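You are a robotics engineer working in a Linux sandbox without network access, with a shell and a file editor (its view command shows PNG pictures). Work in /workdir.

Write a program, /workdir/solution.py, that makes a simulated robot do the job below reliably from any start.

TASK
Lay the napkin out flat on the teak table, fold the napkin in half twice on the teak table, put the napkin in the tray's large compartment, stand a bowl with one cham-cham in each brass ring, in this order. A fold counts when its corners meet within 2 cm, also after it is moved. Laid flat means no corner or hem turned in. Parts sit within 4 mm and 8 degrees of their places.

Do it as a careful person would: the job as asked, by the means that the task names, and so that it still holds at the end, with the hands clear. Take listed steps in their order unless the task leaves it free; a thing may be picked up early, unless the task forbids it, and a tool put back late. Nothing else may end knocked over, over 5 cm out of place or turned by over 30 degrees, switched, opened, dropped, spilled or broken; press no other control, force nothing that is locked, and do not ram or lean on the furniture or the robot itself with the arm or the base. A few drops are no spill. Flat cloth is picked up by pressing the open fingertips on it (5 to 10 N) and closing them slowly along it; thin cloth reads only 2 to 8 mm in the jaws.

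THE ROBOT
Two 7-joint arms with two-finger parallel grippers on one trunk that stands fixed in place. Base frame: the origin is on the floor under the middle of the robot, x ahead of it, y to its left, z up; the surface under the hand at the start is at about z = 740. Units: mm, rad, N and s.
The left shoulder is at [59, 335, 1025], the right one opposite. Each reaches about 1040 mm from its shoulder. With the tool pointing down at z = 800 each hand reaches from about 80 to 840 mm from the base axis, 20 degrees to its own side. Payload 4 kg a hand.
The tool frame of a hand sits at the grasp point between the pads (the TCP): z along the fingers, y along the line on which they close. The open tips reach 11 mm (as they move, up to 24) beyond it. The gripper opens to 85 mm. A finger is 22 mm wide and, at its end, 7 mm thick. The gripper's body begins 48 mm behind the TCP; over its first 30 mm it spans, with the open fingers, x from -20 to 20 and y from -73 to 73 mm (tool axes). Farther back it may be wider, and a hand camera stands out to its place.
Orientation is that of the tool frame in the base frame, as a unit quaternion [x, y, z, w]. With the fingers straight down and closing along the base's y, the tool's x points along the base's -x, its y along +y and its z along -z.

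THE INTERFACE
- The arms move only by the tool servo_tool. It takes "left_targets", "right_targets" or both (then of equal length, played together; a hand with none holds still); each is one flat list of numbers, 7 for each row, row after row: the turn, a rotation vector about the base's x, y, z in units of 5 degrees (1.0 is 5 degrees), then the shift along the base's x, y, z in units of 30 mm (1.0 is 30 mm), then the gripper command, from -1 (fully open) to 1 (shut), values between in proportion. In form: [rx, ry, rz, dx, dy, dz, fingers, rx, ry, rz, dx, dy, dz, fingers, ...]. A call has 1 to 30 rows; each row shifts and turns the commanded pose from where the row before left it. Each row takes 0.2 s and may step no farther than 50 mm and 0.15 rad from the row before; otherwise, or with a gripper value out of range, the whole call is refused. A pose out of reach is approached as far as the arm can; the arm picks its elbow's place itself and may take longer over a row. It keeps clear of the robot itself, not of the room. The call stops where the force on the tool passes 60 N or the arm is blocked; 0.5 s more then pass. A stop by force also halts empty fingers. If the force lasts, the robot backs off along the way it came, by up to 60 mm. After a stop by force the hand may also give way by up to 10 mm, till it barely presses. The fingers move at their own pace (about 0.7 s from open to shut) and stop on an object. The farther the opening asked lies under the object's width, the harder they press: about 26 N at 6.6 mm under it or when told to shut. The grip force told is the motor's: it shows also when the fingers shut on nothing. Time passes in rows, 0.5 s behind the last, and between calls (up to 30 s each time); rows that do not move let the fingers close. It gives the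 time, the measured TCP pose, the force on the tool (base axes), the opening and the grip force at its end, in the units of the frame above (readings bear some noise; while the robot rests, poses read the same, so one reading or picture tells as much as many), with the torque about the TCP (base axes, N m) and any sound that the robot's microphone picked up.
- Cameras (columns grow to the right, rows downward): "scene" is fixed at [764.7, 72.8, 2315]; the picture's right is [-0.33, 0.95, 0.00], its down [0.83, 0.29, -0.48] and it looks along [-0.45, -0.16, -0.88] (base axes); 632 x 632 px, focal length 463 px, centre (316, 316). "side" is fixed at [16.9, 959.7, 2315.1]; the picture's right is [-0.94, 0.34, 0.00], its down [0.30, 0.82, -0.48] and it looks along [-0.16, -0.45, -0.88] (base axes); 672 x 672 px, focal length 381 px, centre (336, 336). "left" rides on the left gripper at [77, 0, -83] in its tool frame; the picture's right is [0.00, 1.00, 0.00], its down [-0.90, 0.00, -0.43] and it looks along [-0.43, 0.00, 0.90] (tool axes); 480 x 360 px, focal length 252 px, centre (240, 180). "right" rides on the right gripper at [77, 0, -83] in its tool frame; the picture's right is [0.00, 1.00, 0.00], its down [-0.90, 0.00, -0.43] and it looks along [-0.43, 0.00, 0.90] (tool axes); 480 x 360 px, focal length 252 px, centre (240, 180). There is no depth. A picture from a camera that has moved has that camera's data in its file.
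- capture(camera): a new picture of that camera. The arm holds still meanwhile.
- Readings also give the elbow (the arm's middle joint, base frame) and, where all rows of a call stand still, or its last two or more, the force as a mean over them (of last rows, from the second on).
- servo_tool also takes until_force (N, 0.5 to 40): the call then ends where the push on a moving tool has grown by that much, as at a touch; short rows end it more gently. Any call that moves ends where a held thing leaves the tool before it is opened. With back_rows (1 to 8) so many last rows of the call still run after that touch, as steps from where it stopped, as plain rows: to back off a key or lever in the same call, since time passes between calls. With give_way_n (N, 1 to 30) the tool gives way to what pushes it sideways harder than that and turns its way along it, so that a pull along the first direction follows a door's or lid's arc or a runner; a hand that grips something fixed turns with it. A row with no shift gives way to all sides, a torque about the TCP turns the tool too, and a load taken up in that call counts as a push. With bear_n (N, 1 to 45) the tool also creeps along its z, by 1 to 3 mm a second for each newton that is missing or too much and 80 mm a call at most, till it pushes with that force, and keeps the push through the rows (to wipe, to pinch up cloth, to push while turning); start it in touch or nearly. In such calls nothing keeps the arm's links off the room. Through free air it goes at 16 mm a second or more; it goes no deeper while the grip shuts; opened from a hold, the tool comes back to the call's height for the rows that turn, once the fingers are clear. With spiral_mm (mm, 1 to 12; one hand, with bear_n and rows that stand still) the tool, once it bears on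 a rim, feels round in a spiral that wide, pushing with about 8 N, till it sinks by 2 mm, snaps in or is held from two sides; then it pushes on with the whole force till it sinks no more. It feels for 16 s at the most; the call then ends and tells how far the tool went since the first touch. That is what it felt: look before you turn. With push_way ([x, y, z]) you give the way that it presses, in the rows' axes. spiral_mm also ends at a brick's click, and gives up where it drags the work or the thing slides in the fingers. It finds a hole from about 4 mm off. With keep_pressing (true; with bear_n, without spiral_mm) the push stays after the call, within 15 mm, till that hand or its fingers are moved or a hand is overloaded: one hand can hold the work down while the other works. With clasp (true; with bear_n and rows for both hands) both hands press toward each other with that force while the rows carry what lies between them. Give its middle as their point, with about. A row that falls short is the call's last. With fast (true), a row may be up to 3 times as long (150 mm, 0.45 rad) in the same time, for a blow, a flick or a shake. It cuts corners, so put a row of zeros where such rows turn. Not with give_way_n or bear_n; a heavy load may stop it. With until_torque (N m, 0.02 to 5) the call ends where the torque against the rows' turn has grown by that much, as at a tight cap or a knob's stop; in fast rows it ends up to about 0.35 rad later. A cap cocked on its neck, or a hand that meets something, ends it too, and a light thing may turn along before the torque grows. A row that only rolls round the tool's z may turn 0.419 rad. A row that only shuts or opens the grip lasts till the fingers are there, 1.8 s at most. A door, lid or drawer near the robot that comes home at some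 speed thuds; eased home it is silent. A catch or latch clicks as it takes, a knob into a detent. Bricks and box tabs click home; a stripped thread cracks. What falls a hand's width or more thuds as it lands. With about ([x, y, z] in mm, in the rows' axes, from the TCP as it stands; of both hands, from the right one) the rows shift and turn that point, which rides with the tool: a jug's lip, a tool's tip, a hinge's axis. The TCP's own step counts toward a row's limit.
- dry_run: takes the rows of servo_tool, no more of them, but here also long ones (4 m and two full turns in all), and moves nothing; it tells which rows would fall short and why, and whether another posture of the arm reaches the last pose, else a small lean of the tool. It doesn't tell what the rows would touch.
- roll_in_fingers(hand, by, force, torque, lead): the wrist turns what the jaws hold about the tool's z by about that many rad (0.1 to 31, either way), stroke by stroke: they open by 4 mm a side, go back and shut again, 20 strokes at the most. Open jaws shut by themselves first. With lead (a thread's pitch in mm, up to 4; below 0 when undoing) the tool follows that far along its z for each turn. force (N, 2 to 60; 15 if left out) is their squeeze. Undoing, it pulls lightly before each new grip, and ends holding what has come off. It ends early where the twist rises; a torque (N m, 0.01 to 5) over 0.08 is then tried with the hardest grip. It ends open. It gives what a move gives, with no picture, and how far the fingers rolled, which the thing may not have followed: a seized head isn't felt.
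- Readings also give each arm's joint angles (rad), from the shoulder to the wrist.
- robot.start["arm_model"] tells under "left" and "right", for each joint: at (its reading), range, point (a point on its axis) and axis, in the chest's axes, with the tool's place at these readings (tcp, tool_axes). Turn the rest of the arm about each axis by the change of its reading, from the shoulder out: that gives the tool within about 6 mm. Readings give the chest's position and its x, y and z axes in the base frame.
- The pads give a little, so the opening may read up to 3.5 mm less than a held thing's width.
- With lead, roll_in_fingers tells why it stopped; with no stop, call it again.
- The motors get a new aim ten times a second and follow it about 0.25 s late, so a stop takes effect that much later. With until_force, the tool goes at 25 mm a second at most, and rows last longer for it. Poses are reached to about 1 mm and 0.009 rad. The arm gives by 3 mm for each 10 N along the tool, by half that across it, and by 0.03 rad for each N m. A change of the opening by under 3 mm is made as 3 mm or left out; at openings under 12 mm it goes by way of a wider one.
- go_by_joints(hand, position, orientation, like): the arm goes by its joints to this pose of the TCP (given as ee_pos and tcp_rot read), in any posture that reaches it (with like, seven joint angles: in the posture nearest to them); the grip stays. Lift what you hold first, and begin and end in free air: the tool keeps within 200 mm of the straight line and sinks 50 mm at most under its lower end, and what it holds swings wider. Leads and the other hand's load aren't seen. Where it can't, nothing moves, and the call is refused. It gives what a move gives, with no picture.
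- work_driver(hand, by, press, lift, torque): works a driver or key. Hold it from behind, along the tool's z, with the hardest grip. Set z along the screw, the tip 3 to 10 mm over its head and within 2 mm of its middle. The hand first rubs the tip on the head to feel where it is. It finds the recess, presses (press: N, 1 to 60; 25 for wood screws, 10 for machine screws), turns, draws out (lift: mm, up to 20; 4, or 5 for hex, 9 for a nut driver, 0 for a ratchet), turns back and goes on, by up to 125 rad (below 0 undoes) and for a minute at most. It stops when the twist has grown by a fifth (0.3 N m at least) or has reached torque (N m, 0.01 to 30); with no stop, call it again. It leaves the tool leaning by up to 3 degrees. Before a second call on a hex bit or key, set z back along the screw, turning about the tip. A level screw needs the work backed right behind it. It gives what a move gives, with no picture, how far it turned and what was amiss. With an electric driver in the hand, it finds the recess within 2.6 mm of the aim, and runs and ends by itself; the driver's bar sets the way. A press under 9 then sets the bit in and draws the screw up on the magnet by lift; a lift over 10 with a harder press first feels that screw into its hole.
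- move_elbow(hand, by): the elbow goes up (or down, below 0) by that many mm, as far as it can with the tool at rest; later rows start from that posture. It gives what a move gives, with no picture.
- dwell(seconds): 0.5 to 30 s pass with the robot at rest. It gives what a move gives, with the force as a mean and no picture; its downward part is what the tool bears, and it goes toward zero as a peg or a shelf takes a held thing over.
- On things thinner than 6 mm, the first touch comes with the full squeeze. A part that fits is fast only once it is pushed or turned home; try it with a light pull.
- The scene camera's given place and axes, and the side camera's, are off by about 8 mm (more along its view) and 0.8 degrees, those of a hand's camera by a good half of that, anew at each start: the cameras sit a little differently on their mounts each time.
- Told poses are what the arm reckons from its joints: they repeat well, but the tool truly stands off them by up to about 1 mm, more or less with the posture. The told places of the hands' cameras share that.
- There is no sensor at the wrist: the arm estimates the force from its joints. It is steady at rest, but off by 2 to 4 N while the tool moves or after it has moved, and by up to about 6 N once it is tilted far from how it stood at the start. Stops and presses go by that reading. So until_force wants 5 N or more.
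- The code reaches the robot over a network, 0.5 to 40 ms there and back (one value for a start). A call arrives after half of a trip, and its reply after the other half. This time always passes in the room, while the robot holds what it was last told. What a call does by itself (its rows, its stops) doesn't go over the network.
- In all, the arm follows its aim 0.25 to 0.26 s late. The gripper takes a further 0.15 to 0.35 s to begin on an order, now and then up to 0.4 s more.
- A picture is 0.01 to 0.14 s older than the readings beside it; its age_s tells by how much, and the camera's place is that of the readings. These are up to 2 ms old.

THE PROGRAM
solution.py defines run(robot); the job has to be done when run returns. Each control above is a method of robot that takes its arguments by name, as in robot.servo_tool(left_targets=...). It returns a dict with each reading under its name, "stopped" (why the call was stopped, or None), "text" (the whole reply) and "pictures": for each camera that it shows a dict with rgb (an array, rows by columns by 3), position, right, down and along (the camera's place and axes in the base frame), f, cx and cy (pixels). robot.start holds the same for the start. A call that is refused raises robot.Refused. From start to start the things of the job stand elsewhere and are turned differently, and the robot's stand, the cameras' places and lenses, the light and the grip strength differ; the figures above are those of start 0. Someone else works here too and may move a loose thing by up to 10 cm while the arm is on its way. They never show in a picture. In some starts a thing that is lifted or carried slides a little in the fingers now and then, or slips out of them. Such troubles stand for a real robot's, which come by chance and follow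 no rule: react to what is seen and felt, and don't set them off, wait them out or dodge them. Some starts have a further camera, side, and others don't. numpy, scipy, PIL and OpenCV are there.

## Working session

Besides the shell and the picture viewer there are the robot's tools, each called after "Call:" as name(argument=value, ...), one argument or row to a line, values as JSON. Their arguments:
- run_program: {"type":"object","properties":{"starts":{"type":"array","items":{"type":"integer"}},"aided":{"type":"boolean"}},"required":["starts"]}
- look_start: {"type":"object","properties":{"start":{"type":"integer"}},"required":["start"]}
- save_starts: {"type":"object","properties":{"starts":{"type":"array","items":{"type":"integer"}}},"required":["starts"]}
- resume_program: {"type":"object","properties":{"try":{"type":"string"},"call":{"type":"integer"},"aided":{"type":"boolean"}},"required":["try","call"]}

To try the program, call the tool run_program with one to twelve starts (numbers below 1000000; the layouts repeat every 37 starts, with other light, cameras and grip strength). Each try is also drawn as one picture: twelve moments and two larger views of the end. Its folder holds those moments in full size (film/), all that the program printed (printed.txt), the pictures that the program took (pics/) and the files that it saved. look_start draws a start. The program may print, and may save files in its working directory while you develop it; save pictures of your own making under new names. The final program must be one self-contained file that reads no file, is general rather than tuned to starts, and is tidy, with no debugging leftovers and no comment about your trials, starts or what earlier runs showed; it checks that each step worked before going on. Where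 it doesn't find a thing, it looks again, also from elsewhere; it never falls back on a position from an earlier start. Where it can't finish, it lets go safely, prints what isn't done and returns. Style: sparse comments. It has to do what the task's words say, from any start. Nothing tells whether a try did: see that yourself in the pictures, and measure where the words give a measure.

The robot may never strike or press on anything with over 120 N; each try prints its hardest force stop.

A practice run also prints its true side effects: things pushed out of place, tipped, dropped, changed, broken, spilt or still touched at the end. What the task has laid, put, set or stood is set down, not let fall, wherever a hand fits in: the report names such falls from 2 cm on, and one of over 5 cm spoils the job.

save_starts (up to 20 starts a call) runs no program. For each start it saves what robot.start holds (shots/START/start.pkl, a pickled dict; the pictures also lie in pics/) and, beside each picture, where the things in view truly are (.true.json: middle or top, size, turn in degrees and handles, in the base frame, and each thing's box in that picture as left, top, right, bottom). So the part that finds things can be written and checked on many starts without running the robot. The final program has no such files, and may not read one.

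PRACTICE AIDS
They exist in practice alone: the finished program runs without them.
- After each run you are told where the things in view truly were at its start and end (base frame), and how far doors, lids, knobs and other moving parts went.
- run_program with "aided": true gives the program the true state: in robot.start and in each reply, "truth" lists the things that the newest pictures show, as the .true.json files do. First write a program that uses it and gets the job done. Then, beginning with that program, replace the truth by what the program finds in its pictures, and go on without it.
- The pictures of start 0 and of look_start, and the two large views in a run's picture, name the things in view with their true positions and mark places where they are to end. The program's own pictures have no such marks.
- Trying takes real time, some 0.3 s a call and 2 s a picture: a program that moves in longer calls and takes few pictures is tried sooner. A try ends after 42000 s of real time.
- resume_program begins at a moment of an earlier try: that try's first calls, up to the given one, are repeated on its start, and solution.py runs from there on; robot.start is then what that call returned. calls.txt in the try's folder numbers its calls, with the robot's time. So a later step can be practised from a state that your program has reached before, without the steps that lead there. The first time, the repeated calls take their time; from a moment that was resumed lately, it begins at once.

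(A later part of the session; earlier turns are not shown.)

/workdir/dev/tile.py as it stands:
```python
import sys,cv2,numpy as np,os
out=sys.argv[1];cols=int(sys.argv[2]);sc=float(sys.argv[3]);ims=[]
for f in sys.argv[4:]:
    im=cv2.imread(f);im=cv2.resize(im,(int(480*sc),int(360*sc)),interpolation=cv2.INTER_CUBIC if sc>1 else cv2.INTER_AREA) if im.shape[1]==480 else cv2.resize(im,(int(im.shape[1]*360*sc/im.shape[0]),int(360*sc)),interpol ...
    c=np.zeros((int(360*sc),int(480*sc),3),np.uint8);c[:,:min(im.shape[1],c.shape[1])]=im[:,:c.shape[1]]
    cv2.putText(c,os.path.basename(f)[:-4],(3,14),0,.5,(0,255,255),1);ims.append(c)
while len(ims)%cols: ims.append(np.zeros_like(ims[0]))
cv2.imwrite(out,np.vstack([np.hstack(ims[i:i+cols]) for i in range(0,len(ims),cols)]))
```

Call:
run_program(
  starts=[0,37,74,111,148,185,222,259,296,333,370,407],
  aided=true,
)

```text
start 0: the program ran to its end; ended at 13 s after 7 calls; force stops 0; side effects: gu napkin is still touched; picture: runs/006_start0/film.png
truly, at the start (base frame, mm): napkin middle [503.0, -54.0, 763.0], its own corners [[580.0, -128.0, 741.0], [569.0, -22.0, 741.0], [517.0, 51.0, 741.0], [397.0, -136.0, 741.0]], 28% lying open; teak table top [633.0, -42.0, 740.0], turned 90.0 degrees; tray's large compartment top [584.0, -350.0, 744.0], turned 90.0 degrees; steel katori bowl middle [538.0, 360.0, 754.0], turned -87.0 degrees; coconut cham-cham middle [681.0, 274.0, 755.0], turned 168.0 degrees; steel katori bowl middle [400.0, 163.0, 754.0], turned -167.0 degrees; coconut cham-cham middle [670.0, 220.0, 755.0], turned 168.0 degrees; teal tray middle [533.0, -350.0, 749.0], turned -90.0 degrees; sweets plate middle [675.0, 247.0, 748.0], turned 78.0 degrees; large brass crown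 middle [555.0, 555.0, 747.0], turned -90.0 degrees; chrome bezel middle [665.0, 522.0, 743.0], turned -90.0 degrees
truly, at the end (base frame, mm): napkin middle [495.0, -59.0, 781.0], its own corners [[580.0, -128.0, 741.0], [569.0, -22.0, 741.0], [483.0, 67.0, 748.0], [414.0, -133.0, 843.0]], 27% lying open; teak table top [633.0, -42.0, 740.0], turned 90.0 degrees; tray's large compartment top [584.0, -350.0, 744.0], turned 90.0 degrees; steel katori bowl middle [538.0, 360.0, 754.0], turned -87.0 degrees; coconut cham-cham middle [681.0, 274.0, 755.0], turned 168.0 degrees; steel katori bowl middle [400.0, 163.0, 754.0], turned -167.0 degrees; coconut cham-cham middle [670.0, 220.0, 755.0], turned 168.0 degrees; teal tray middle [533.0, -350.0, 749.0], turned -90.0 degrees; sweets plate middle [675.0, 247.0, 748.0], turned 78.0 degrees; large brass crown middle [555.0, 555.0, 747.0], turned -90.0 degrees; chrome bezel middle [665.0, 522.0, 743.0], turned -90.0 degrees
/workdir/runs/006_start0 2
variant 0 40 7 a 8 0
go 10 8.3s 2.6 None {'right': ([421.2, -111.5, 788.7], [0.8, -0.1, 1.4], 40.0, 0.1)} []
go 3 5.8s 3.7 None {'right': ([421.6, -111.4, 764.1], [0.1, -0.1, 3.8], 40.0, 0.1)} []
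look right 1.6s [([[580.0, -128.0, 741.0], [569.0, -22.0, 741.0], [517.0, 51.0, 741.0], [397.0, -136.0, 741.0]], 0.28)]
go 8 95.2s 11.6 None {'right': ([422.4, -111.2, 765.6], [-0.6, 1.5, 6.8], 2.4, 2.9)} []
look right 1.6s [([[580.0, -127.0, 741.0], [569.0, -22.0, 741.0], [517.0, 51.0, 741.0], [413.0, -131.0, 741.0]], 0.27)]
go 6 19.1s 13.3 None {'right': ([419.6, -112.9, 881.0], [-0.1, 0.0, -0.8], 2.0, 25.5)} []
look right 0.9s [([[580.0, -128.0, 741.0], [569.0, -22.0, 741.0], [483.0, 67.0, 748.0], [414.0, -133.0, 843.0]], 0.27)]

start 37: the program ran to its end; ended at 12 s after 7 calls; force stops 0; side effects: gu napkin is still touched; picture: runs/006_start37/film.png
truly, at the start (base frame, mm): napkin middle [503.0, -54.0, 763.0], its own corners [[580.0, -128.0, 741.0], [569.0, -22.0, 741.0], [517.0, 51.0, 741.0], [397.0, -135.0, 741.0]], 28% lying open; teak table top [633.0, -42.0, 740.0], turned 90.0 degrees; tray's large compartment top [584.0, -350.0, 744.0], turned 90.0 degrees; steel katori bowl middle [538.0, 360.0, 754.0], turned -87.0 degrees; coconut cham-cham middle [681.0, 274.0, 755.0], turned 168.0 degrees; steel katori bowl middle [400.0, 164.0, 754.0], turned -166.0 degrees; coconut cham-cham middle [670.0, 220.0, 755.0], turned 168.0 degrees; teal tray middle [533.0, -350.0, 749.0], turned -90.0 degrees; sweets plate middle [675.0, 247.0, 748.0], turned 78.0 degrees
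truly, at the end (base frame, mm): napkin middle [492.0, -58.0, 783.0], its own corners [[581.0, -119.0, 741.0], [569.0, -22.0, 741.0], [478.0, 67.0, 741.0], [424.0, -131.0, 844.0]], 27% lying open; teak table top [633.0, -42.0, 740.0], turned 90.0 degrees; tray's large compartment top [584.0, -350.0, 744.0], turned 90.0 degrees; steel katori bowl middle [538.0, 360.0, 754.0], turned -87.0 degrees; coconut cham-cham middle [681.0, 274.0, 755.0], turned 168.0 degrees; steel katori bowl middle [400.0, 164.0, 754.0], turned -166.0 degrees; coconut cham-cham middle [670.0, 220.0, 755.0], turned 168.0 degrees; teal tray middle [533.0, -350.0, 749.0], turned -90.0 degrees; sweets plate middle [675.0, 247.0, 748.0], turned 78.0 degrees
/workdir/runs/006_start37 2
variant 1 55 7 a 10 0
go 10 7.1s 2.5 None {'right': ([429.4, -109.5, 788.6], [-0.2, -1.4, -0.7], 54.7, 0.0)} []
go 3 4.5s 3.6 None {'right': ([427.7, -108.7, 762.5], [0.4, -1.0, 0.0], 54.7, 0.0)} []
look right 1.0s [([[580.0, -128.0, 741.0], [569.0, -22.0, 741.0], [517.0, 51.0, 741.0], [398.0, -136.0, 741.0]], 0.28)]
go 10 71.6s 10.4 None {'right': ([428.0, -108.2, 765.3], [-1.6, -0.4, 5.3], 2.2, 31.4)} []
look right 1.2s [([[580.0, -123.0, 741.0], [569.0, -22.0, 741.0], [517.0, 51.0, 742.0], [417.0, -131.0, 741.0]], 0.27)]
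go 6 20.6s 12.2 None {'right': ([428.8, -109.2, 881.2], [-0.2, 0.7, -0.7], 2.2, 31.8)} []
look right 0.7s [([[581.0, -119.0, 741.0], [569.0, -22.0, 741.0], [478.0, 67.0, 741.0], [424.0, -131.0, 844.0]], 0.27)]

start 74: the program ran to its end; ended at 10 s after 7 calls; force stops 0; side effects: gu napkin is still touched; picture: runs/006_start74/film.png
truly, at the start (base frame, mm): napkin middle [503.0, -54.0, 763.0], its own corners [[580.0, -128.0, 741.0], [569.0, -22.0, 741.0], [517.0, 51.0, 741.0], [397.0, -136.0, 741.0]], 28% lying open; teak table top [633.0, -42.0, 740.0], turned 90.0 degrees; tray's large compartment top [584.0, -350.0, 744.0], turned 90.0 degrees; steel katori bowl middle [538.0, 360.0, 754.0], turned -87.0 degrees; coconut cham-cham middle [681.0, 274.0, 755.0], turned 168.0 degrees; steel katori bowl middle [400.0, 163.0, 754.0], turned -167.0 degrees; coconut cham-cham middle [670.0, 220.0, 755.0], turned 168.0 degrees; teal tray middle [533.0, -350.0, 749.0], turned -90.0 degrees; sweets plate middle [675.0, 247.0, 748.0], turned 78.0 degrees; large brass crown middle [555.0, 555.0, 747.0], turned -90.0 degrees; chrome bezel middle [665.0, 522.0, 743.0], turned -90.0 degrees
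truly, at the end (base frame, mm): napkin middle [490.0, -62.0, 785.0], its own corners [[581.0, -116.0, 741.0], [569.0, -22.0, 741.0], [470.0, 66.0, 741.0], [439.0, -126.0, 842.0]], 26% lying open; teak table top [633.0, -42.0, 740.0], turned 90.0 degrees; tray's large compartment top [584.0, -350.0, 744.0], turned 90.0 degrees; steel katori bowl middle [538.0, 360.0, 754.0], turned -87.0 degrees; coconut cham-cham middle [681.0, 274.0, 755.0], turned 168.0 degrees; steel katori bowl middle [400.0, 163.0, 754.0], turned -167.0 degrees; coconut cham-cham middle [670.0, 220.0, 755.0], turned 168.0 degrees; teal tray middle [533.0, -350.0, 749.0], turned -90.0 degrees; sweets plate middle [675.0, 247.0, 748.0], turned 78.0 degrees; large brass crown middle [555.0, 555.0, 747.0], turned -90.0 degrees; chrome bezel middle [665.0, 522.0, 743.0], turned -90.0 degrees
/workdir/runs/006_start74 2
variant 2 70 7 a 12 0
go 10 6.9s 2.7 None {'right': ([435.3, -107.7, 789.3], [0.9, 0.5, -0.2], 70.5, 0.0)} []
go 3 6.1s 3.8 None {'right': ([436.5, -108.3, 761.7], [1.0, 0.6, 0.2], 70.5, 0.1)} []
look right 1.0s [([[580.0, -128.0, 741.0], [569.0, -22.0, 741.0], [517.0, 51.0, 741.0], [397.0, -136.0, 741.0]], 0.28)]
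go 12 44.5s 7.9 None {'right': ([436.7, -107.5, 765.3], [-0.9, 0.3, 6.6], 2.3, 35.3)} []
look right 1.4s [([[581.0, -116.0, 741.0], [569.0, -22.0, 741.0], [517.0, 51.0, 742.0], [426.0, -128.0, 741.0]], 0.27)]
go 6 21.1s 9.6 None {'right': ([435.5, -109.3, 881.6], [0.1, 1.2, -1.3], 2.3, 34.7)} []
look right 0.9s [([[581.0, -116.0, 741.0], [569.0, -22.0, 741.0], [470.0, 66.0, 741.0], [439.0, -126.0, 842.0]], 0.26)]

start 111: the program ran to its end; ended at 9 s after 7 calls; force stops 0; side effects: gu napkin is still touched; picture: runs/006_start111/film.png
truly, at the start (base frame, mm): napkin middle [503.0, -54.0, 763.0], its own corners [[580.0, -128.0, 741.0], [569.0, -22.0, 741.0], [517.0, 51.0, 741.0], [397.0, -135.0, 741.0]], 28% lying open; teak table top [633.0, -42.0, 740.0], turned 90.0 degrees; tray's large compartment top [584.0, -350.0, 744.0], turned 90.0 degrees; steel katori bowl middle [538.0, 360.0, 754.0], turned -87.0 degrees; coconut cham-cham middle [681.0, 274.0, 755.0], turned 168.0 degrees; steel katori bowl middle [400.0, 164.0, 754.0], turned -166.0 degrees; coconut cham-cham middle [670.0, 220.0, 755.0], turned 168.0 degrees; sweets plate middle [675.0, 247.0, 748.0], turned 78.0 degrees; teal tray middle [533.0, -350.0, 749.0], turned -90.0 degrees; large brass crown middle [555.0, 555.0, 747.0], turned -90.0 degrees; chrome bezel middle [665.0, 522.0, 743.0], turned -90.0 degrees
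truly, at the end (base frame, mm): napkin middle [496.0, -56.0, 779.0], its own corners [[581.0, -117.0, 741.0], [569.0, -22.0, 741.0], [494.0, 65.0, 741.0], [427.0, -130.0, 843.0]], 26% lying open; teak table top [633.0, -42.0, 740.0], turned 90.0 degrees; tray's large compartment top [584.0, -350.0, 744.0], turned 90.0 degrees; steel katori bowl middle [538.0, 360.0, 754.0], turned -87.0 degrees; coconut cham-cham middle [681.0, 274.0, 755.0], turned 168.0 degrees; steel katori bowl middle [400.0, 164.0, 754.0], turned -166.0 degrees; coconut cham-cham middle [670.0, 220.0, 755.0], turned 168.0 degrees; teal tray middle [533.0, -350.0, 749.0], turned -90.0 degrees; sweets plate middle [675.0, 247.0, 748.0], turned 78.0 degrees; large brass crown middle [555.0, 555.0, 747.0], turned -90.0 degrees; chrome bezel middle [665.0, 522.0, 743.0], turned -90.0 degrees
/workdir/runs/006_start111 2
variant 3 55 4 a 10 0
go 10 7.7s 2.6 None {'right': ([428.6, -108.9, 788.3], [0.0, 0.4, 0.4], 54.8, 0.0)} []
go 2 4.7s 3.5 None {'right': ([429.0, -109.5, 762.5], [0.6, 0.8, 0.6], 54.8, 0.0)} []
look right 2.1s [([[580.0, -128.0, 741.0], [569.0, -22.0, 741.0], [517.0, 51.0, 741.0], [398.0, -136.0, 741.0]], 0.28)]
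go 10 39.1s 7.1 None {'right': ([429.0, -109.0, 765.0], [-0.8, 0.8, 3.7], 1.9, 28.4)} []
look right 2.3s [([[580.0, -125.0, 741.0], [569.0, -22.0, 741.0], [517.0, 51.0, 742.0], [418.0, -132.0, 741.0]], 0.27)]
go 6 17.6s 8.8 None {'right': ([427.3, -109.5, 881.6], [0.3, 0.5, -0.7], 1.9, 29.3)} []
look right 1.1s [([[581.0, -117.0, 741.0], [569.0, -22.0, 741.0], [494.0, 65.0, 741.0], [427.0, -130.0, 843.0]], 0.27)]

start 148: the program ran to its end; ended at 9 s after 7 calls; force stops 0; side effects: gu napkin is still touched; picture: runs/006_start148/film.png
truly, at the start (base frame, mm): napkin middle [503.0, -54.0, 763.0], its own corners [[580.0, -128.0, 741.0], [569.0, -22.0, 741.0], [517.0, 51.0, 741.0], [397.0, -135.0, 741.0]], 28% lying open; teak table top [633.0, -42.0, 740.0], turned 90.0 degrees; tray's large compartment top [584.0, -350.0, 744.0], turned 90.0 degrees; steel katori bowl middle [538.0, 360.0, 754.0], turned -87.0 degrees; coconut cham-cham middle [681.0, 274.0, 755.0], turned 168.0 degrees; steel katori bowl middle [400.0, 164.0, 754.0], turned -166.0 degrees; coconut cham-cham middle [670.0, 220.0, 755.0], turned 168.0 degrees; teal tray middle [533.0, -350.0, 749.0], turned -90.0 degrees; sweets plate middle [675.0, 247.0, 748.0], turned 78.0 degrees
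truly, at the end (base frame, mm): napkin middle [493.0, -59.0, 783.0], its own corners [[580.0, -122.0, 741.0], [569.0, -22.0, 741.0], [477.0, 65.0, 757.0], [421.0, -132.0, 843.0]], 26% lying open; teak table top [633.0, -42.0, 740.0], turned 90.0 degrees; tray's large compartment top [584.0, -350.0, 744.0], turned 90.0 degrees; steel katori bowl middle [538.0, 360.0, 754.0], turned -87.0 degrees; coconut cham-cham middle [681.0, 274.0, 755.0], turned 168.0 degrees; steel katori bowl middle [400.0, 164.0, 754.0], turned -166.0 degrees; coconut cham-cham middle [670.0, 220.0, 755.0], turned 168.0 degrees; teal tray middle [533.0, -350.0, 749.0], turned -90.0 degrees; sweets plate middle [675.0, 247.0, 748.0], turned 78.0 degrees
/workdir/runs/006_start148 2
variant 4 55 12 a 10 0
go 10 7.6s 2.6 None {'right': ([427.7, -108.8, 789.0], [-0.6, -0.7, -0.7], 54.8, 0.0)} []
go 3 4.9s 3.7 None {'right': ([429.0, -109.2, 762.6], [0.4, -1.0, 0.8], 54.8, 0.1)} []
look right 1.2s [([[580.0, -128.0, 741.0], [569.0, -22.0, 741.0], [517.0, 51.0, 741.0], [398.0, -135.0, 741.0]], 0.28)]
go 10 34.2s 7.3 None {'right': ([429.5, -107.8, 765.8], [-1.1, -0.3, 12.8], 1.9, 42.0)} []
look right 1.9s [([[580.0, -125.0, 741.0], [569.0, -22.0, 741.0], [517.0, 51.0, 742.0], [419.0, -131.0, 741.0]], 0.28)]
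go 6 20.8s 9.1 None {'right': ([428.5, -110.5, 879.2], [-0.3, 0.8, -0.8], 1.9, 42.1)} []
look right 1.2s [([[580.0, -122.0, 741.0], [569.0, -22.0, 741.0], [477.0, 65.0, 757.0], [421.0, -132.0, 843.0]], 0.27)]

start 185: the program ran to its end; ended at 16 s after 7 calls; force stops 0; side effects: gu napkin is still touched; picture: runs/006_start185/film.png
truly, at the start (base frame, mm): napkin middle [503.0, -54.0, 763.0], its own corners [[580.0, -128.0, 741.0], [569.0, -22.0, 741.0], [517.0, 51.0, 741.0], [397.0, -135.0, 741.0]], 28% lying open; teak table top [633.0, -42.0, 740.0], turned 90.0 degrees; tray's large compartment top [584.0, -350.0, 744.0], turned 90.0 degrees; steel katori bowl middle [538.0, 360.0, 754.0], turned -87.0 degrees; coconut cham-cham middle [681.0, 274.0, 755.0], turned 168.0 degrees; steel katori bowl middle [400.0, 164.0, 754.0], turned -166.0 degrees; coconut cham-cham middle [670.0, 220.0, 755.0], turned 168.0 degrees; teal tray middle [533.0, -350.0, 749.0], turned -90.0 degrees; sweets plate middle [675.0, 247.0, 748.0], turned 78.0 degrees
truly, at the end (base frame, mm): napkin middle [498.0, -57.0, 780.0], its own corners [[580.0, -126.0, 741.0], [569.0, -22.0, 741.0], [494.0, 63.0, 753.0], [432.0, -130.0, 842.0]], 26% lying open; teak table top [633.0, -42.0, 740.0], turned 90.0 degrees; tray's large compartment top [584.0, -350.0, 744.0], turned 90.0 degrees; steel katori bowl middle [538.0, 360.0, 754.0], turned -87.0 degrees; coconut cham-cham middle [681.0, 274.0, 755.0], turned 168.0 degrees; steel katori bowl middle [400.0, 164.0, 754.0], turned -166.0 degrees; coconut cham-cham middle [670.0, 220.0, 755.0], turned 168.0 degrees; teal tray middle [533.0, -350.0, 749.0], turned -90.0 degrees; sweets plate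 middle [675.0, 247.0, 748.0], turned 78.0 degrees
/workdir/runs/006_start185 2
variant 5 55 7 a 3 0
go 10 7.2s 2.6 None {'right': ([429.2, -108.7, 789.2], [0.5, 0.7, -0.1], 54.9, 0.1)} []
go 3 5.0s 3.7 None {'right': ([427.9, -109.1, 762.0], [0.5, 1.5, 0.2], 54.9, 0.0)} []
look right 1.4s [([[580.0, -128.0, 741.0], [569.0, -22.0, 741.0], [517.0, 51.0, 741.0], [398.0, -136.0, 741.0]], 0.28)]
go 3 107.2s 14.4 None {'right': ([428.3, -109.1, 765.2], [-0.7, -0.8, 7.7], 2.4, 3.9)} []
look right 1.6s [([[580.0, -126.0, 741.0], [569.0, -22.0, 741.0], [517.0, 51.0, 741.0], [418.0, -132.0, 741.0]], 0.27)]
go 6 20.3s 16.3 None {'right': ([428.6, -109.5, 881.8], [0.5, 0.6, -0.2], 2.4, 4.1)} []
look right 1.1s [([[580.0, -126.0, 741.0], [569.0, -22.0, 741.0], [494.0, 63.0, 753.0], [432.0, -130.0, 842.0]], 0.26)]

start 222: the program ran to its end; ended at 10 s after 7 calls; force stops 0; side effects: gu napkin is still touched; picture: runs/006_start222/film.png
truly, at the start (base frame, mm): napkin middle [503.0, -54.0, 763.0], its own corners [[580.0, -128.0, 741.0], [569.0, -22.0, 741.0], [517.0, 51.0, 741.0], [397.0, -136.0, 741.0]], 28% lying open; teak table top [633.0, -42.0, 740.0], turned 90.0 degrees; tray's large compartment top [584.0, -350.0, 744.0], turned 90.0 degrees; steel katori bowl middle [538.0, 360.0, 754.0], turned -87.0 degrees; coconut cham-cham middle [681.0, 274.0, 755.0], turned 168.0 degrees; steel katori bowl middle [400.0, 163.0, 754.0], turned -167.0 degrees; coconut cham-cham middle [670.0, 220.0, 755.0], turned 168.0 degrees; teal tray middle [533.0, -350.0, 749.0], turned -90.0 degrees; sweets plate middle [675.0, 247.0, 748.0], turned 78.0 degrees
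truly, at the end (base frame, mm): napkin middle [497.0, -56.0, 777.0], its own corners [[584.0, -129.0, 741.0], [569.0, -22.0, 741.0], [493.0, 63.0, 754.0], [415.0, -108.0, 842.0]], 29% lying open; teak table top [633.0, -42.0, 740.0], turned 90.0 degrees; tray's large compartment top [584.0, -350.0, 744.0], turned 90.0 degrees; steel katori bowl middle [538.0, 360.0, 754.0], turned -87.0 degrees; coconut cham-cham middle [681.0, 274.0, 755.0], turned 168.0 degrees; steel katori bowl middle [400.0, 163.0, 754.0], turned -167.0 degrees; coconut cham-cham middle [670.0, 220.0, 755.0], turned 168.0 degrees; teal tray middle [533.0, -350.0, 749.0], turned -90.0 degrees; sweets plate middle [675.0, 247.0, 748.0], turned 78.0 degrees
/workdir/runs/006_start222 2
variant 6 55 7 d 10 0
go 6 7.0s 1.9 None {'right': ([418.7, -98.2, 788.7], [0.0, -1.2, 0.2], 54.9, 0.0)} []
go 3 9.6s 3.0 None {'right': ([418.8, -98.6, 763.0], [1.5, -0.4, 0.2], 54.9, 0.1)} []
look right 1.3s [([[580.0, -128.0, 741.0], [569.0, -22.0, 741.0], [517.0, 51.0, 741.0], [398.0, -136.0, 741.0]], 0.29)]
go 10 52.8s 8.0 None {'right': ([419.8, -99.0, 765.2], [0.6, -2.6, 7.2], 2.1, 35.4)} []
look right 1.8s [([[580.0, -126.0, 741.0], [569.0, -22.0, 741.0], [516.0, 51.0, 744.0], [413.0, -113.0, 741.0]], 0.29)]
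go 6 20.7s 9.8 None {'right': ([418.7, -98.7, 880.5], [1.7, -0.2, -2.4], 2.1, 35.3)} []
look right 1.1s [([[584.0, -129.0, 741.0], [569.0, -22.0, 741.0], [493.0, 63.0, 754.0], [415.0, -108.0, 843.0]], 0.29)]

start 259: the program ran to its end; ended at 15 s after 7 calls; force stops 0; side effects: gu napkin is still touched; picture: runs/006_start259/film.png
truly, at the start (base frame, mm): napkin middle [503.0, -54.0, 763.0], its own corners [[580.0, -128.0, 741.0], [569.0, -22.0, 741.0], [517.0, 51.0, 741.0], [397.0, -135.0, 741.0]], 28% lying open; teak table top [633.0, -42.0, 740.0], turned 90.0 degrees; tray's large compartment top [584.0, -350.0, 744.0], turned 90.0 degrees; steel katori bowl middle [538.0, 360.0, 754.0], turned -87.0 degrees; coconut cham-cham middle [681.0, 274.0, 755.0], turned 168.0 degrees; steel katori bowl middle [400.0, 164.0, 754.0], turned -166.0 degrees; coconut cham-cham middle [670.0, 220.0, 755.0], turned 168.0 degrees; teal tray middle [533.0, -350.0, 749.0], turned -90.0 degrees; sweets plate middle [675.0, 247.0, 748.0], turned 78.0 degrees
truly, at the end (base frame, mm): napkin middle [491.0, -62.0, 777.0], its own corners [[581.0, -124.0, 741.0], [569.0, -22.0, 741.0], [487.0, 66.0, 741.0], [408.0, -136.0, 842.0]], 30% lying open; teak table top [633.0, -42.0, 740.0], turned 90.0 degrees; tray's large compartment top [584.0, -350.0, 744.0], turned 90.0 degrees; steel katori bowl middle [538.0, 360.0, 754.0], turned -87.0 degrees; coconut cham-cham middle [681.0, 274.0, 755.0], turned 168.0 degrees; steel katori bowl middle [400.0, 164.0, 754.0], turned -166.0 degrees; coconut cham-cham middle [670.0, 220.0, 755.0], turned 168.0 degrees; teal tray middle [533.0, -350.0, 749.0], turned -90.0 degrees; sweets plate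 middle [675.0, 247.0, 748.0], turned 78.0 degrees
/workdir/runs/006_start259 2
variant 7 55 7 e 10 0
go 10 7.0s 2.6 None {'right': ([411.7, -114.2, 788.3], [0.7, 0.1, -0.3], 54.7, 0.0)} []
go 2 4.8s 3.5 None {'right': ([410.4, -112.7, 762.6], [0.8, 0.1, -0.6], 54.7, 0.0)} []
look right 1.5s [([[580.0, -128.0, 741.0], [569.0, -22.0, 741.0], [517.0, 51.0, 741.0], [397.0, -135.0, 741.0]], 0.28)]
go 10 104.5s 13.2 None {'right': ([413.1, -111.1, 765.5], [2.6, -0.3, 6.2], 4.9, 5.6)} []
look right 1.5s [([[580.0, -126.0, 741.0], [569.0, -22.0, 741.0], [517.0, 51.0, 742.0], [406.0, -132.0, 741.0]], 0.28)]
go 6 19.2s 15.0 None {'right': ([409.3, -113.8, 880.4], [0.4, -0.4, -0.2], 2.0, 32.8)} []
look right 1.0s [([[581.0, -124.0, 741.0], [569.0, -22.0, 741.0], [487.0, 66.0, 741.0], [408.0, -136.0, 842.0]], 0.3)]

start 296: the program ran to its end; ended at 13 s after 7 calls; force stops 0; side effects: none; picture: runs/006_start296/film.png
truly, at the start (base frame, mm): napkin middle [503.0, -54.0, 763.0], its own corners [[580.0, -128.0, 741.0], [569.0, -22.0, 741.0], [517.0, 51.0, 741.0], [397.0, -136.0, 741.0]], 28% lying open; teak table top [633.0, -42.0, 740.0], turned 90.0 degrees; tray's large compartment top [584.0, -350.0, 744.0], turned 90.0 degrees; steel katori bowl middle [538.0, 360.0, 754.0], turned -87.0 degrees; coconut cham-cham middle [681.0, 274.0, 755.0], turned 168.0 degrees; steel katori bowl middle [400.0, 163.0, 754.0], turned -167.0 degrees; coconut cham-cham middle [670.0, 220.0, 755.0], turned 168.0 degrees; sweets plate middle [675.0, 247.0, 748.0], turned 78.0 degrees; teal tray middle [533.0, -350.0, 749.0], turned -90.0 degrees; large brass crown middle [555.0, 555.0, 747.0], turned -90.0 degrees; chrome bezel middle [665.0, 522.0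, 743.0], turned -90.0 degrees
truly, at the end (base frame, mm): napkin middle [505.0, -51.0, 762.0], its own corners [[577.0, -125.0, 741.0], [569.0, -22.0, 741.0], [517.0, 51.0, 741.0], [411.0, -135.0, 742.0]], 27% lying open; teak table top [633.0, -42.0, 740.0], turned 90.0 degrees; tray's large compartment top [584.0, -350.0, 744.0], turned 90.0 degrees; steel katori bowl middle [538.0, 360.0, 754.0], turned -87.0 degrees; coconut cham-cham middle [681.0, 274.0, 755.0], turned 168.0 degrees; steel katori bowl middle [400.0, 163.0, 754.0], turned -167.0 degrees; coconut cham-cham middle [670.0, 220.0, 755.0], turned 168.0 degrees; teal tray middle [533.0, -350.0, 749.0], turned -90.0 degrees; sweets plate middle [675.0, 247.0, 748.0], turned 78.0 degrees; large brass crown middle [555.0, 555.0, 747.0], turned -90.0 degrees; chrome bezel middle [665.0, 522.0, 743.0], turned -90.0 degrees
/workdir/runs/006_start296 2
variant 8 55 7 e 10 5
go 10 9.3s 2.8 None {'right': ([409.8, -113.8, 792.1], [1.5, -0.3, -0.2], 54.8, 0.1)} []
go 3 4.9s 3.9 None {'right': ([409.0, -115.8, 764.5], [-0.5, -0.1, 1.8], 54.8, 0.0)} []
look right 0.9s [([[580.0, -128.0, 741.0], [569.0, -22.0, 741.0], [517.0, 51.0, 741.0], [397.0, -136.0, 741.0]], 0.28)]
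go 10 81.2s 11.8 None {'right': ([409.2, -115.3, 765.3], [0.2, -0.7, 6.9], 4.8, 3.5)} []
look right 1.2s [([[577.0, -125.0, 741.0], [569.0, -22.0, 741.0], [517.0, 51.0, 741.0], [413.0, -132.0, 740.0]], 0.27)]
go 7 7.5s 12.8 stopped in row 3 (right hand): the held thing left the tool; the commanded pose is now the measured one {'right': ([408.6, -116.2, 798.1], [1.5, -1.0, -1.4], 0.0, 22.5)} []
look right 0.7s [([[577.0, -125.0, 741.0], [569.0, -22.0, 741.0], [517.0, 51.0, 741.0], [411.0, -135.0, 742.0]], 0.27)]

start 333: the program ran to its end; ended at 9 s after 7 calls; force stops 0; side effects: none; picture: runs/006_start333/film.png
truly, at the start (base frame, mm): napkin middle [503.0, -54.0, 763.0], its own corners [[580.0, -128.0, 741.0], [569.0, -22.0, 741.0], [517.0, 51.0, 741.0], [397.0, -135.0, 741.0]], 28% lying open; teak table top [633.0, -42.0, 740.0], turned 90.0 degrees; tray's large compartment top [584.0, -350.0, 744.0], turned 90.0 degrees; steel katori bowl middle [538.0, 360.0, 754.0], turned -87.0 degrees; coconut cham-cham middle [681.0, 274.0, 755.0], turned 168.0 degrees; steel katori bowl middle [400.0, 164.0, 754.0], turned -166.0 degrees; coconut cham-cham middle [670.0, 220.0, 755.0], turned 168.0 degrees; sweets plate middle [675.0, 247.0, 748.0], turned 78.0 degrees; teal tray middle [533.0, -350.0, 749.0], turned -90.0 degrees
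truly, at the end (base frame, mm): napkin middle [505.0, -50.0, 762.0], its own corners [[576.0, -124.0, 741.0], [569.0, -22.0, 741.0], [517.0, 51.0, 741.0], [413.0, -134.0, 741.0]], 27% lying open; teak table top [633.0, -42.0, 740.0], turned 90.0 degrees; tray's large compartment top [584.0, -350.0, 744.0], turned 90.0 degrees; steel katori bowl middle [538.0, 360.0, 754.0], turned -87.0 degrees; coconut cham-cham middle [681.0, 274.0, 755.0], turned 168.0 degrees; steel katori bowl middle [400.0, 164.0, 754.0], turned -166.0 degrees; coconut cham-cham middle [670.0, 220.0, 755.0], turned 168.0 degrees; teal tray middle [533.0, -350.0, 749.0], turned -90.0 degrees; sweets plate middle [675.0, 247.0, 748.0], turned 78.0 degrees
/workdir/runs/006_start333 2
variant 9 55 7 e 10 20
go 10 6.4s 2.6 None {'right': ([404.2, -115.2, 799.4], [-2.8, -2.7, 2.3], 54.8, 0.0)} []
go 3 2.8s 3.8 None {'right': ([403.7, -114.7, 771.5], [-1.9, -0.9, 0.8], 54.8, 0.0)} []
look right 1.3s [([[580.0, -128.0, 741.0], [569.0, -22.0, 741.0], [517.0, 51.0, 741.0], [397.0, -135.0, 741.0]], 0.28)]
go 10 25.2s 6.9 None {'right': ([403.6, -114.6, 764.1], [-3.2, -1.3, 6.0], 0.0, 28.2)} []
look right 1.5s [([[576.0, -124.0, 741.0], [569.0, -22.0, 741.0], [517.0, 51.0, 741.0], [416.0, -131.0, 740.0]], 0.27)]
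go 7 11.1s 9.0 None {'right': ([403.1, -114.8, 891.8], [-3.0, -1.0, 1.9], 0.0, 28.2)} []
look right 0.9s [([[576.0, -124.0, 741.0], [569.0, -22.0, 741.0], [517.0, 51.0, 741.0], [413.0, -134.0, 741.0]], 0.27)]

start 370: the program ran to its end; ended at 18 s after 7 calls; force stops 0; side effects: none; picture: runs/006_start370/film.png
truly, at the start (base frame, mm): napkin middle [503.0, -54.0, 763.0], its own corners [[580.0, -128.0, 741.0], [569.0, -22.0, 741.0], [517.0, 51.0, 741.0], [397.0, -135.0, 741.0]], 28% lying open; teak table top [633.0, -42.0, 740.0], turned 90.0 degrees; tray's large compartment top [584.0, -350.0, 744.0], turned 90.0 degrees; steel katori bowl middle [538.0, 360.0, 754.0], turned -87.0 degrees; coconut cham-cham middle [681.0, 274.0, 755.0], turned 168.0 degrees; steel katori bowl middle [400.0, 164.0, 754.0], turned -166.0 degrees; coconut cham-cham middle [670.0, 220.0, 755.0], turned 168.0 degrees; teal tray middle [533.0, -350.0, 749.0], turned -90.0 degrees; sweets plate middle [675.0, 247.0, 748.0], turned 78.0 degrees
truly, at the end (base frame, mm): napkin middle [505.0, -51.0, 762.0], its own corners [[577.0, -126.0, 741.0], [569.0, -22.0, 741.0], [517.0, 51.0, 741.0], [409.0, -134.0, 741.0]], 27% lying open; teak table top [633.0, -42.0, 740.0], turned 90.0 degrees; tray's large compartment top [584.0, -350.0, 744.0], turned 90.0 degrees; steel katori bowl middle [538.0, 360.0, 754.0], turned -87.0 degrees; coconut cham-cham middle [681.0, 274.0, 755.0], turned 168.0 degrees; steel katori bowl middle [400.0, 164.0, 754.0], turned -166.0 degrees; coconut cham-cham middle [670.0, 220.0, 755.0], turned 168.0 degrees; teal tray middle [533.0, -350.0, 749.0], turned -90.0 degrees; sweets plate middle [675.0, 247.0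, 748.0], turned 78.0 degrees
/workdir/runs/006_start370 2
variant 10 40 7 e 8 35
go 11 34.5s 11.9 None {'right': ([392.0, -117.5, 799.3], [-0.6, -1.0, -2.2], 40.3, 0.0)} []
go 3 6.4s 13.3 None {'right': ([392.7, -116.9, 773.1], [-0.9, -1.4, -0.9], 40.3, 0.1)} []
look right 1.0s [([[580.0, -128.0, 741.0], [569.0, -22.0, 741.0], [517.0, 51.0, 741.0], [397.0, -135.0, 741.0]], 0.28)]
go 8 24.5s 16.1 None {'right': ([391.9, -116.5, 762.1], [-3.4, -1.3, 5.9], 0.0, 27.4)} []
look right 0.8s [([[577.0, -126.0, 741.0], [569.0, -22.0, 741.0], [517.0, 51.0, 741.0], [410.0, -132.0, 741.0]], 0.27)]
go 7 9.8s 18.0 None {'right': ([390.9, -118.4, 891.7], [-2.0, -1.1, -1.0], 0.0, 27.4)} []
look right 1.3s [([[577.0, -126.0, 741.0], [569.0, -22.0, 741.0], [517.0, 51.0, 741.0], [409.0, -134.0, 741.0]], 0.27)]

start 407: the program ran to its end; ended at 9 s after 7 calls; force stops 0; side effects: gu napkin is still touched; picture: runs/006_start407/film.png
truly, at the start (base frame, mm): napkin middle [503.0, -54.0, 763.0], its own corners [[580.0, -128.0, 741.0], [569.0, -22.0, 741.0], [517.0, 51.0, 741.0], [397.0, -136.0, 741.0]], 28% lying open; teak table top [633.0, -42.0, 740.0], turned 90.0 degrees; tray's large compartment top [584.0, -350.0, 744.0], turned 90.0 degrees; steel katori bowl middle [538.0, 360.0, 754.0], turned -87.0 degrees; coconut cham-cham middle [681.0, 274.0, 755.0], turned 168.0 degrees; steel katori bowl middle [400.0, 163.0, 754.0], turned -167.0 degrees; coconut cham-cham middle [670.0, 220.0, 755.0], turned 168.0 degrees; teal tray middle [533.0, -350.0, 749.0], turned -90.0 degrees; sweets plate middle [675.0, 247.0, 748.0], turned 78.0 degrees
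truly, at the end (base frame, mm): napkin middle [495.0, -61.0, 777.0], its own corners [[580.0, -125.0, 741.0], [569.0, -22.0, 741.0], [456.0, 62.0, 762.0], [409.0, -104.0, 886.0]], 26% lying open; teak table top [633.0, -42.0, 740.0], turned 90.0 degrees; tray's large compartment top [584.0, -350.0, 744.0], turned 90.0 degrees; steel katori bowl middle [538.0, 360.0, 754.0], turned -87.0 degrees; coconut cham-cham middle [681.0, 274.0, 755.0], turned 168.0 degrees; steel katori bowl middle [400.0, 163.0, 754.0], turned -167.0 degrees; coconut cham-cham middle [670.0, 220.0, 755.0], turned 168.0 degrees; teal tray middle [533.0, -350.0, 749.0], turned -90.0 degrees; sweets plate middle [675.0, 247.0, 748.0], turned 78.0 degrees
/workdir/runs/006_start407 2
variant 11 55 7 x 10 0
go 8 6.6s 2.4 None {'right': ([421.3, -94.8, 788.9], [-0.4, 0.8, -1.0], 55.2, 0.1)} []
go 3 7.6s 3.5 None {'right': ([421.6, -94.7, 762.1], [-0.7, 0.7, -0.2], 55.2, 0.0)} []
look right 1.4s [([[580.0, -128.0, 741.0], [569.0, -22.0, 741.0], [517.0, 51.0, 741.0], [398.0, -136.0, 741.0]], 0.29)]
go 10 37.4s 7.0 None {'right': ([422.0, -94.0, 765.4], [-0.9, -0.9, 7.4], 2.1, 43.7)} []
look right 1.3s [([[580.0, -126.0, 741.0], [569.0, -22.0, 741.0], [514.0, 53.0, 748.0], [410.0, -103.0, 769.0]], 0.27)]
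go 6 19.7s 8.7 None {'right': ([420.5, -95.3, 881.7], [0.4, -0.2, -1.2], 2.1, 44.0)} []
look right 0.7s [([[580.0, -125.0, 741.0], [569.0, -22.0, 741.0], [456.0, 62.0, 762.0], [409.0, -104.0, 886.0]], 0.26)]
```

```bash
cd /workdir; ls -la --time-style=full-iso runs/006*/printed.txt runs/006*/solution.py | awk '{print substr($7,1,8),$9}' | sort | tr '\n' ' '; python3 dev/tile.py dev/t.png 4 .85 $(for s in 0 37 222 407 259 296 333 370; do ls runs/006_start$s/pics/*.png | grep -v /000_ | tail -2; done)
```

```text
00:51:17 runs/006_start259/solution.py 00:51:17 runs/006_start370/solution.py 00:51:17 runs/006_start407/solution.py 00:51:19 runs/006_start0/solution.py 00:51:22 runs/006_start333/solution.py 00:51:24 runs/006_start111/solution.py 00:52:12 runs/006_start333/printed.txt 00:52:15 runs/006_start185/solution.py 00:52:16 runs/006_start296/solution.py 00:52:17 runs/006_start74/solution.py 00:52:18 runs/006_start148/solution.py 00:52:19 runs/006_start37/solution.py 00:52:24 runs/006_start222/solution.py 00:52:33 runs/006_start407/printed.txt 00:52:37 runs/006_start370/printed.txt 00:52:39 runs/006_start111/printed.txt 00:53:31 runs/006_start148/printed.txt 00:53:33 runs/006_start0/printed.txt 00:53:38 runs/006_start259/printed.txt 00:53:39 runs/006_start74/printed.txt 00:53:59 runs/006_start222/printed.txt 00:54:02 runs/006_start296/printed.txt 00:54:06 runs/006_start37/printed.txt 00:54:40 runs/006_start185/printed.txt 
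```

View /workdir/dev/t.png

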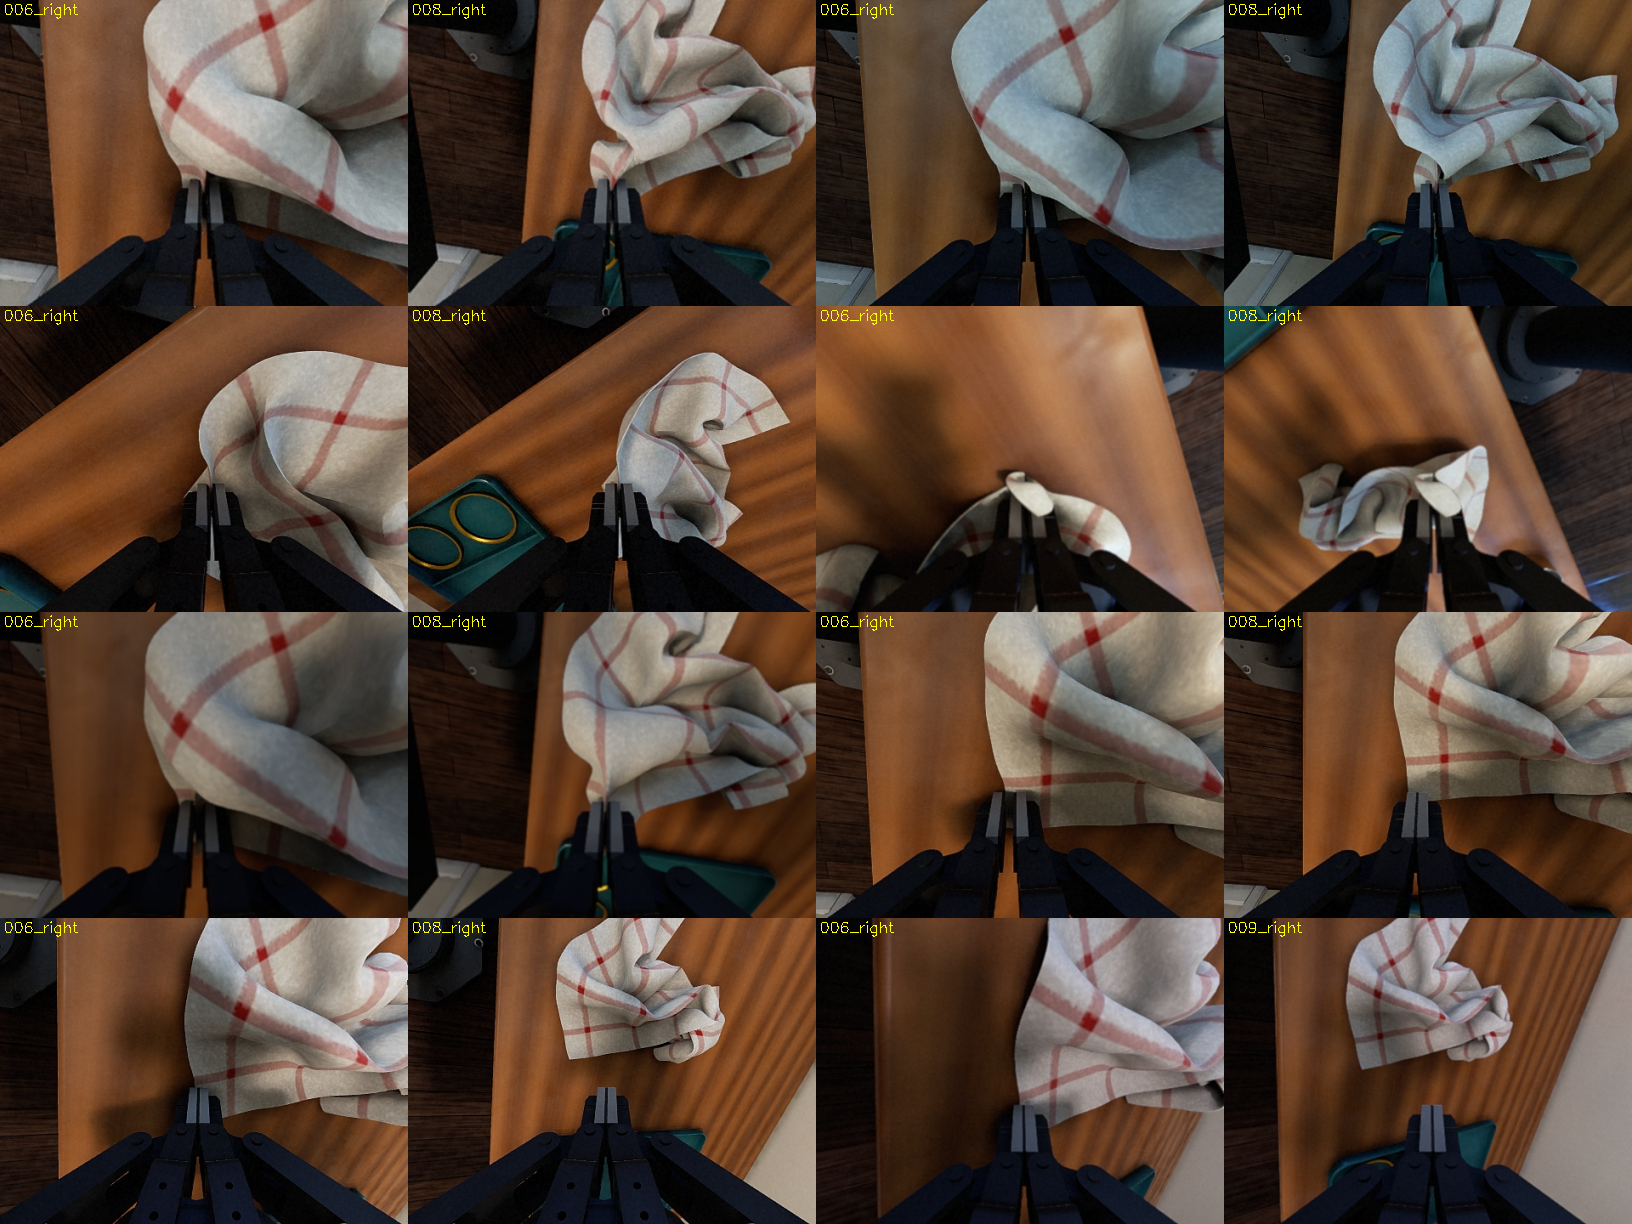

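```bash
cd /workdir
cat > dev/base1.py <<'E'
import time, pickle, os
import numpy as np, cv2
from scipy.spatial.transform import Rotation as Rot
START = int(os.getcwd().split('start')[-1].split('_')[0]) if 'start' in os.getcwd() else 0
LOG = open('log.txt', 'w', buffering=1)
def log(*a): print(*a, file=LOG)
def unit(v): v = np.array(v, float); return v / np.linalg.norm(v)
def ang(u): return np.degrees(np.arctan2(u[1], u[0]))
DOWN = Rot.from_quat([0, 1, 0, 0])
def tool(yaw=0.0, lean=0.0, toward=None):
    r = Rot.from_euler('z', yaw, degrees=True) * DOWN
    if lean:
        a = np.radians(yaw if toward is None else toward)
        r = Rot.from_rotvec(np.radians(lean) * np.array([np.sin(a), -np.cos(a), 0])) * r
    return r
def tipoff(w): return 24.3 - 57 * (1 - np.sqrt(1 - ((w / 2 - 6.3) / 57) ** 2))
H = ('left', 'right')
class Rig:
    def __init__(s, robot):
        s.r = robot; s.last = dict(robot.start)
        s.w = {h: 0. if s.last[h + '_grip_width'] < 12 else min(85, s.last[h + '_grip_width']) for h in H}
        s.p = {h: s.pos(h) for h in H}; s.R = {h: s.rot(h) for h in H}
        s.n = 0
    def pos(s, h): return np.array(s.last[h + '_ee_pos'], float)
    def rot(s, h): return Rot.from_quat(s.last[h + '_tcp_rot'])
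    def path(s, legs, step=48., turn=.145, **kw):
        """legs: dicts with left/right = (tcp, rot, width), optional n, step"""
        hs = [h for h in H if any(h in l for l in legs)]
        rows = {h: [] for h in hs}
        cur = {h: (s.p[h], s.R[h], s.w[h]) for h in hs}
        for l in legs:
            n = l.get('n', 1); to = {}
            for h in hs:
                g = tuple(l.get(h, ())) + (None,) * 3
                to[h] = (cur[h][0] if g[0] is None else np.array(g[0], float), cur[h][1] if g[1] is None else g[1], cur[h][2] if g[2] is None else g[2])
                n = max(n, int(np.ceil(max(np.linalg.norm(to[h][0] - cur[h][0]) / l.get('step', step), (to[h][1] * cur[h][1].inv()).magnitude() / turn))))
            for h in hs:
                d = to[h][0] - cur[h][0]; w = (to[h][1] * cur[h][1].inv()).as_rotvec()
                rows[h] += [[*(np.degrees(w) / 5 / n), *(d / 30 / n), 1 - 2 * (cur[h][2] + (to[h][2] - cur[h][2]) * (i + 1) / n) / 85] for i in range(n)]
            cur = to
        N = len(rows[hs[0]])
        for i in range(0, N, 30):
            t = time.time()
            rep = s.r.servo_tool(**{h + '_targets': [float(x) for x in np.ravel(v[i:i + 30])] for h, v in rows.items()}, **kw)
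            s.last.update(rep)
            log('go', N, f'{time.time()-t:.0f}s', rep['time'], rep['stopped'], {h: (rep[h + '_ee_pos'], rep[h + '_ft_force'], rep[h + '_grip_width'], rep[h + '_grip_force']) for h in hs})
            if rep['stopped']: break
        for h in hs:
            s.p[h], s.R[h], s.w[h] = cur[h]
            if rep['stopped'] or 'bear_n' in kw: s.p[h], s.R[h] = s.pos(h), s.rot(h)
        return rep
    def go(s, kw={}, **leg): return s.path([leg], **kw)
    def look(s, cam, tag=''):
        rep = s.r.capture(camera=cam); s.last.update(rep); p = rep['pictures'][cam]
        pickle.dump(rep, open(f'cap_{s.n:03d}_{cam}{tag}.pkl', 'wb')); s.n += 1
        log('look', cam, [(np.array(t['own_corners']).astype(int).tolist(), t['lies_open']) for t in rep.get('truth', []) if t['name'] == 'napkin'])
        return p
    def truth(s, name): return [t for t in s.last['truth'] if t['name'] == name]
    def corners(s): return np.array(s.truth('napkin')[0]['own_corners'])
    def pinch(s, spots, W=46., press=2., z0=741.4, hover=25):
        """spots: hand -> (xy, rot)"""
        at = lambda w, dz: {h: (np.array([*p[:2], z0 + dz]) - tipoff(w) * R.apply([0, 0, 1]), R, w) for h, (p, R) in spots.items()}
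        legs = [at(W, hover), dict(at(W, 3), step=15), at(W, -press), dict(n=1)]
        legs += [at(w, -press) for w in np.linspace(W, 0, int(W // 6.5) + 1)[1:]] + [dict(n=2)]
        return s.path(legs)
E
cat > dev/e4.py <<'E'
def run(robot):
    g = Rig(robot); v = START // 37
    c = g.corners()[:, :2]
    W = [46, 46, 46, 55, 55, 40][v]; press = [2, 3, 2, 2, 3, 2][v]
    a, b = unit([.97, .23]), unit([-.27, .96])
    pr = c[3] + (W / 2 + 9) * a + 14 * b
    a2, b2 = unit([-.45, -.89]), unit([-.93, .35])
    pl = c[2] + (W / 2 + 9) * a2 + 14 * b2
    Rr, Rl = tool(ang(a) - 90), tool(ang(a2) + 270 - 180 * 0)
    g.go(right=([*pr, 800], Rr, W), left=([pl[0], pl[1] + 200, 900], tool(60), W))
    g.pinch({'right': (pr, Rr)}, W, press)
    g.go(right=([pr[0], pr[1] - 30, 775], tool(-90)), left=([pl[0], pl[1] + 100, 830], tool(ang(a2) + 90 + 0)), step=30)
    g.look('left')
    d = g.corners()[2, :2] - c[2]
    g.go(left=([*(pl + d), 830],))
    g.pinch({'left': (pl + d, g.R['left'])}, W, press)
    g.go(right=([450, -190, 900], tool(-90)), left=([450, 30, 900], tool(-90 + 180 * 0)), step=30) if 0 else None
    g.path([dict(right=([450, -190, 900], tool(-90)), left=([450, 40, 900], tool(-60)), step=30), dict(right=([450, -195, 1120],), left=([450, 45, 1120],), step=30)])
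    g.look('left'); g.look('right'); g.look('scene')
    for k in range(1, 9):
        rep = g.go(right=([450, -195 - 7 * k, 1120],), left=([450, 45 + 7 * k, 1120],))
        if rep['right_ft_force'][1] - rep['left_ft_force'][1] > 8: break
    g.look('left'); g.look('right'); g.look('scene')
E
cat dev/base1.py dev/e4.py > solution.py
```

```text
(no output)
```

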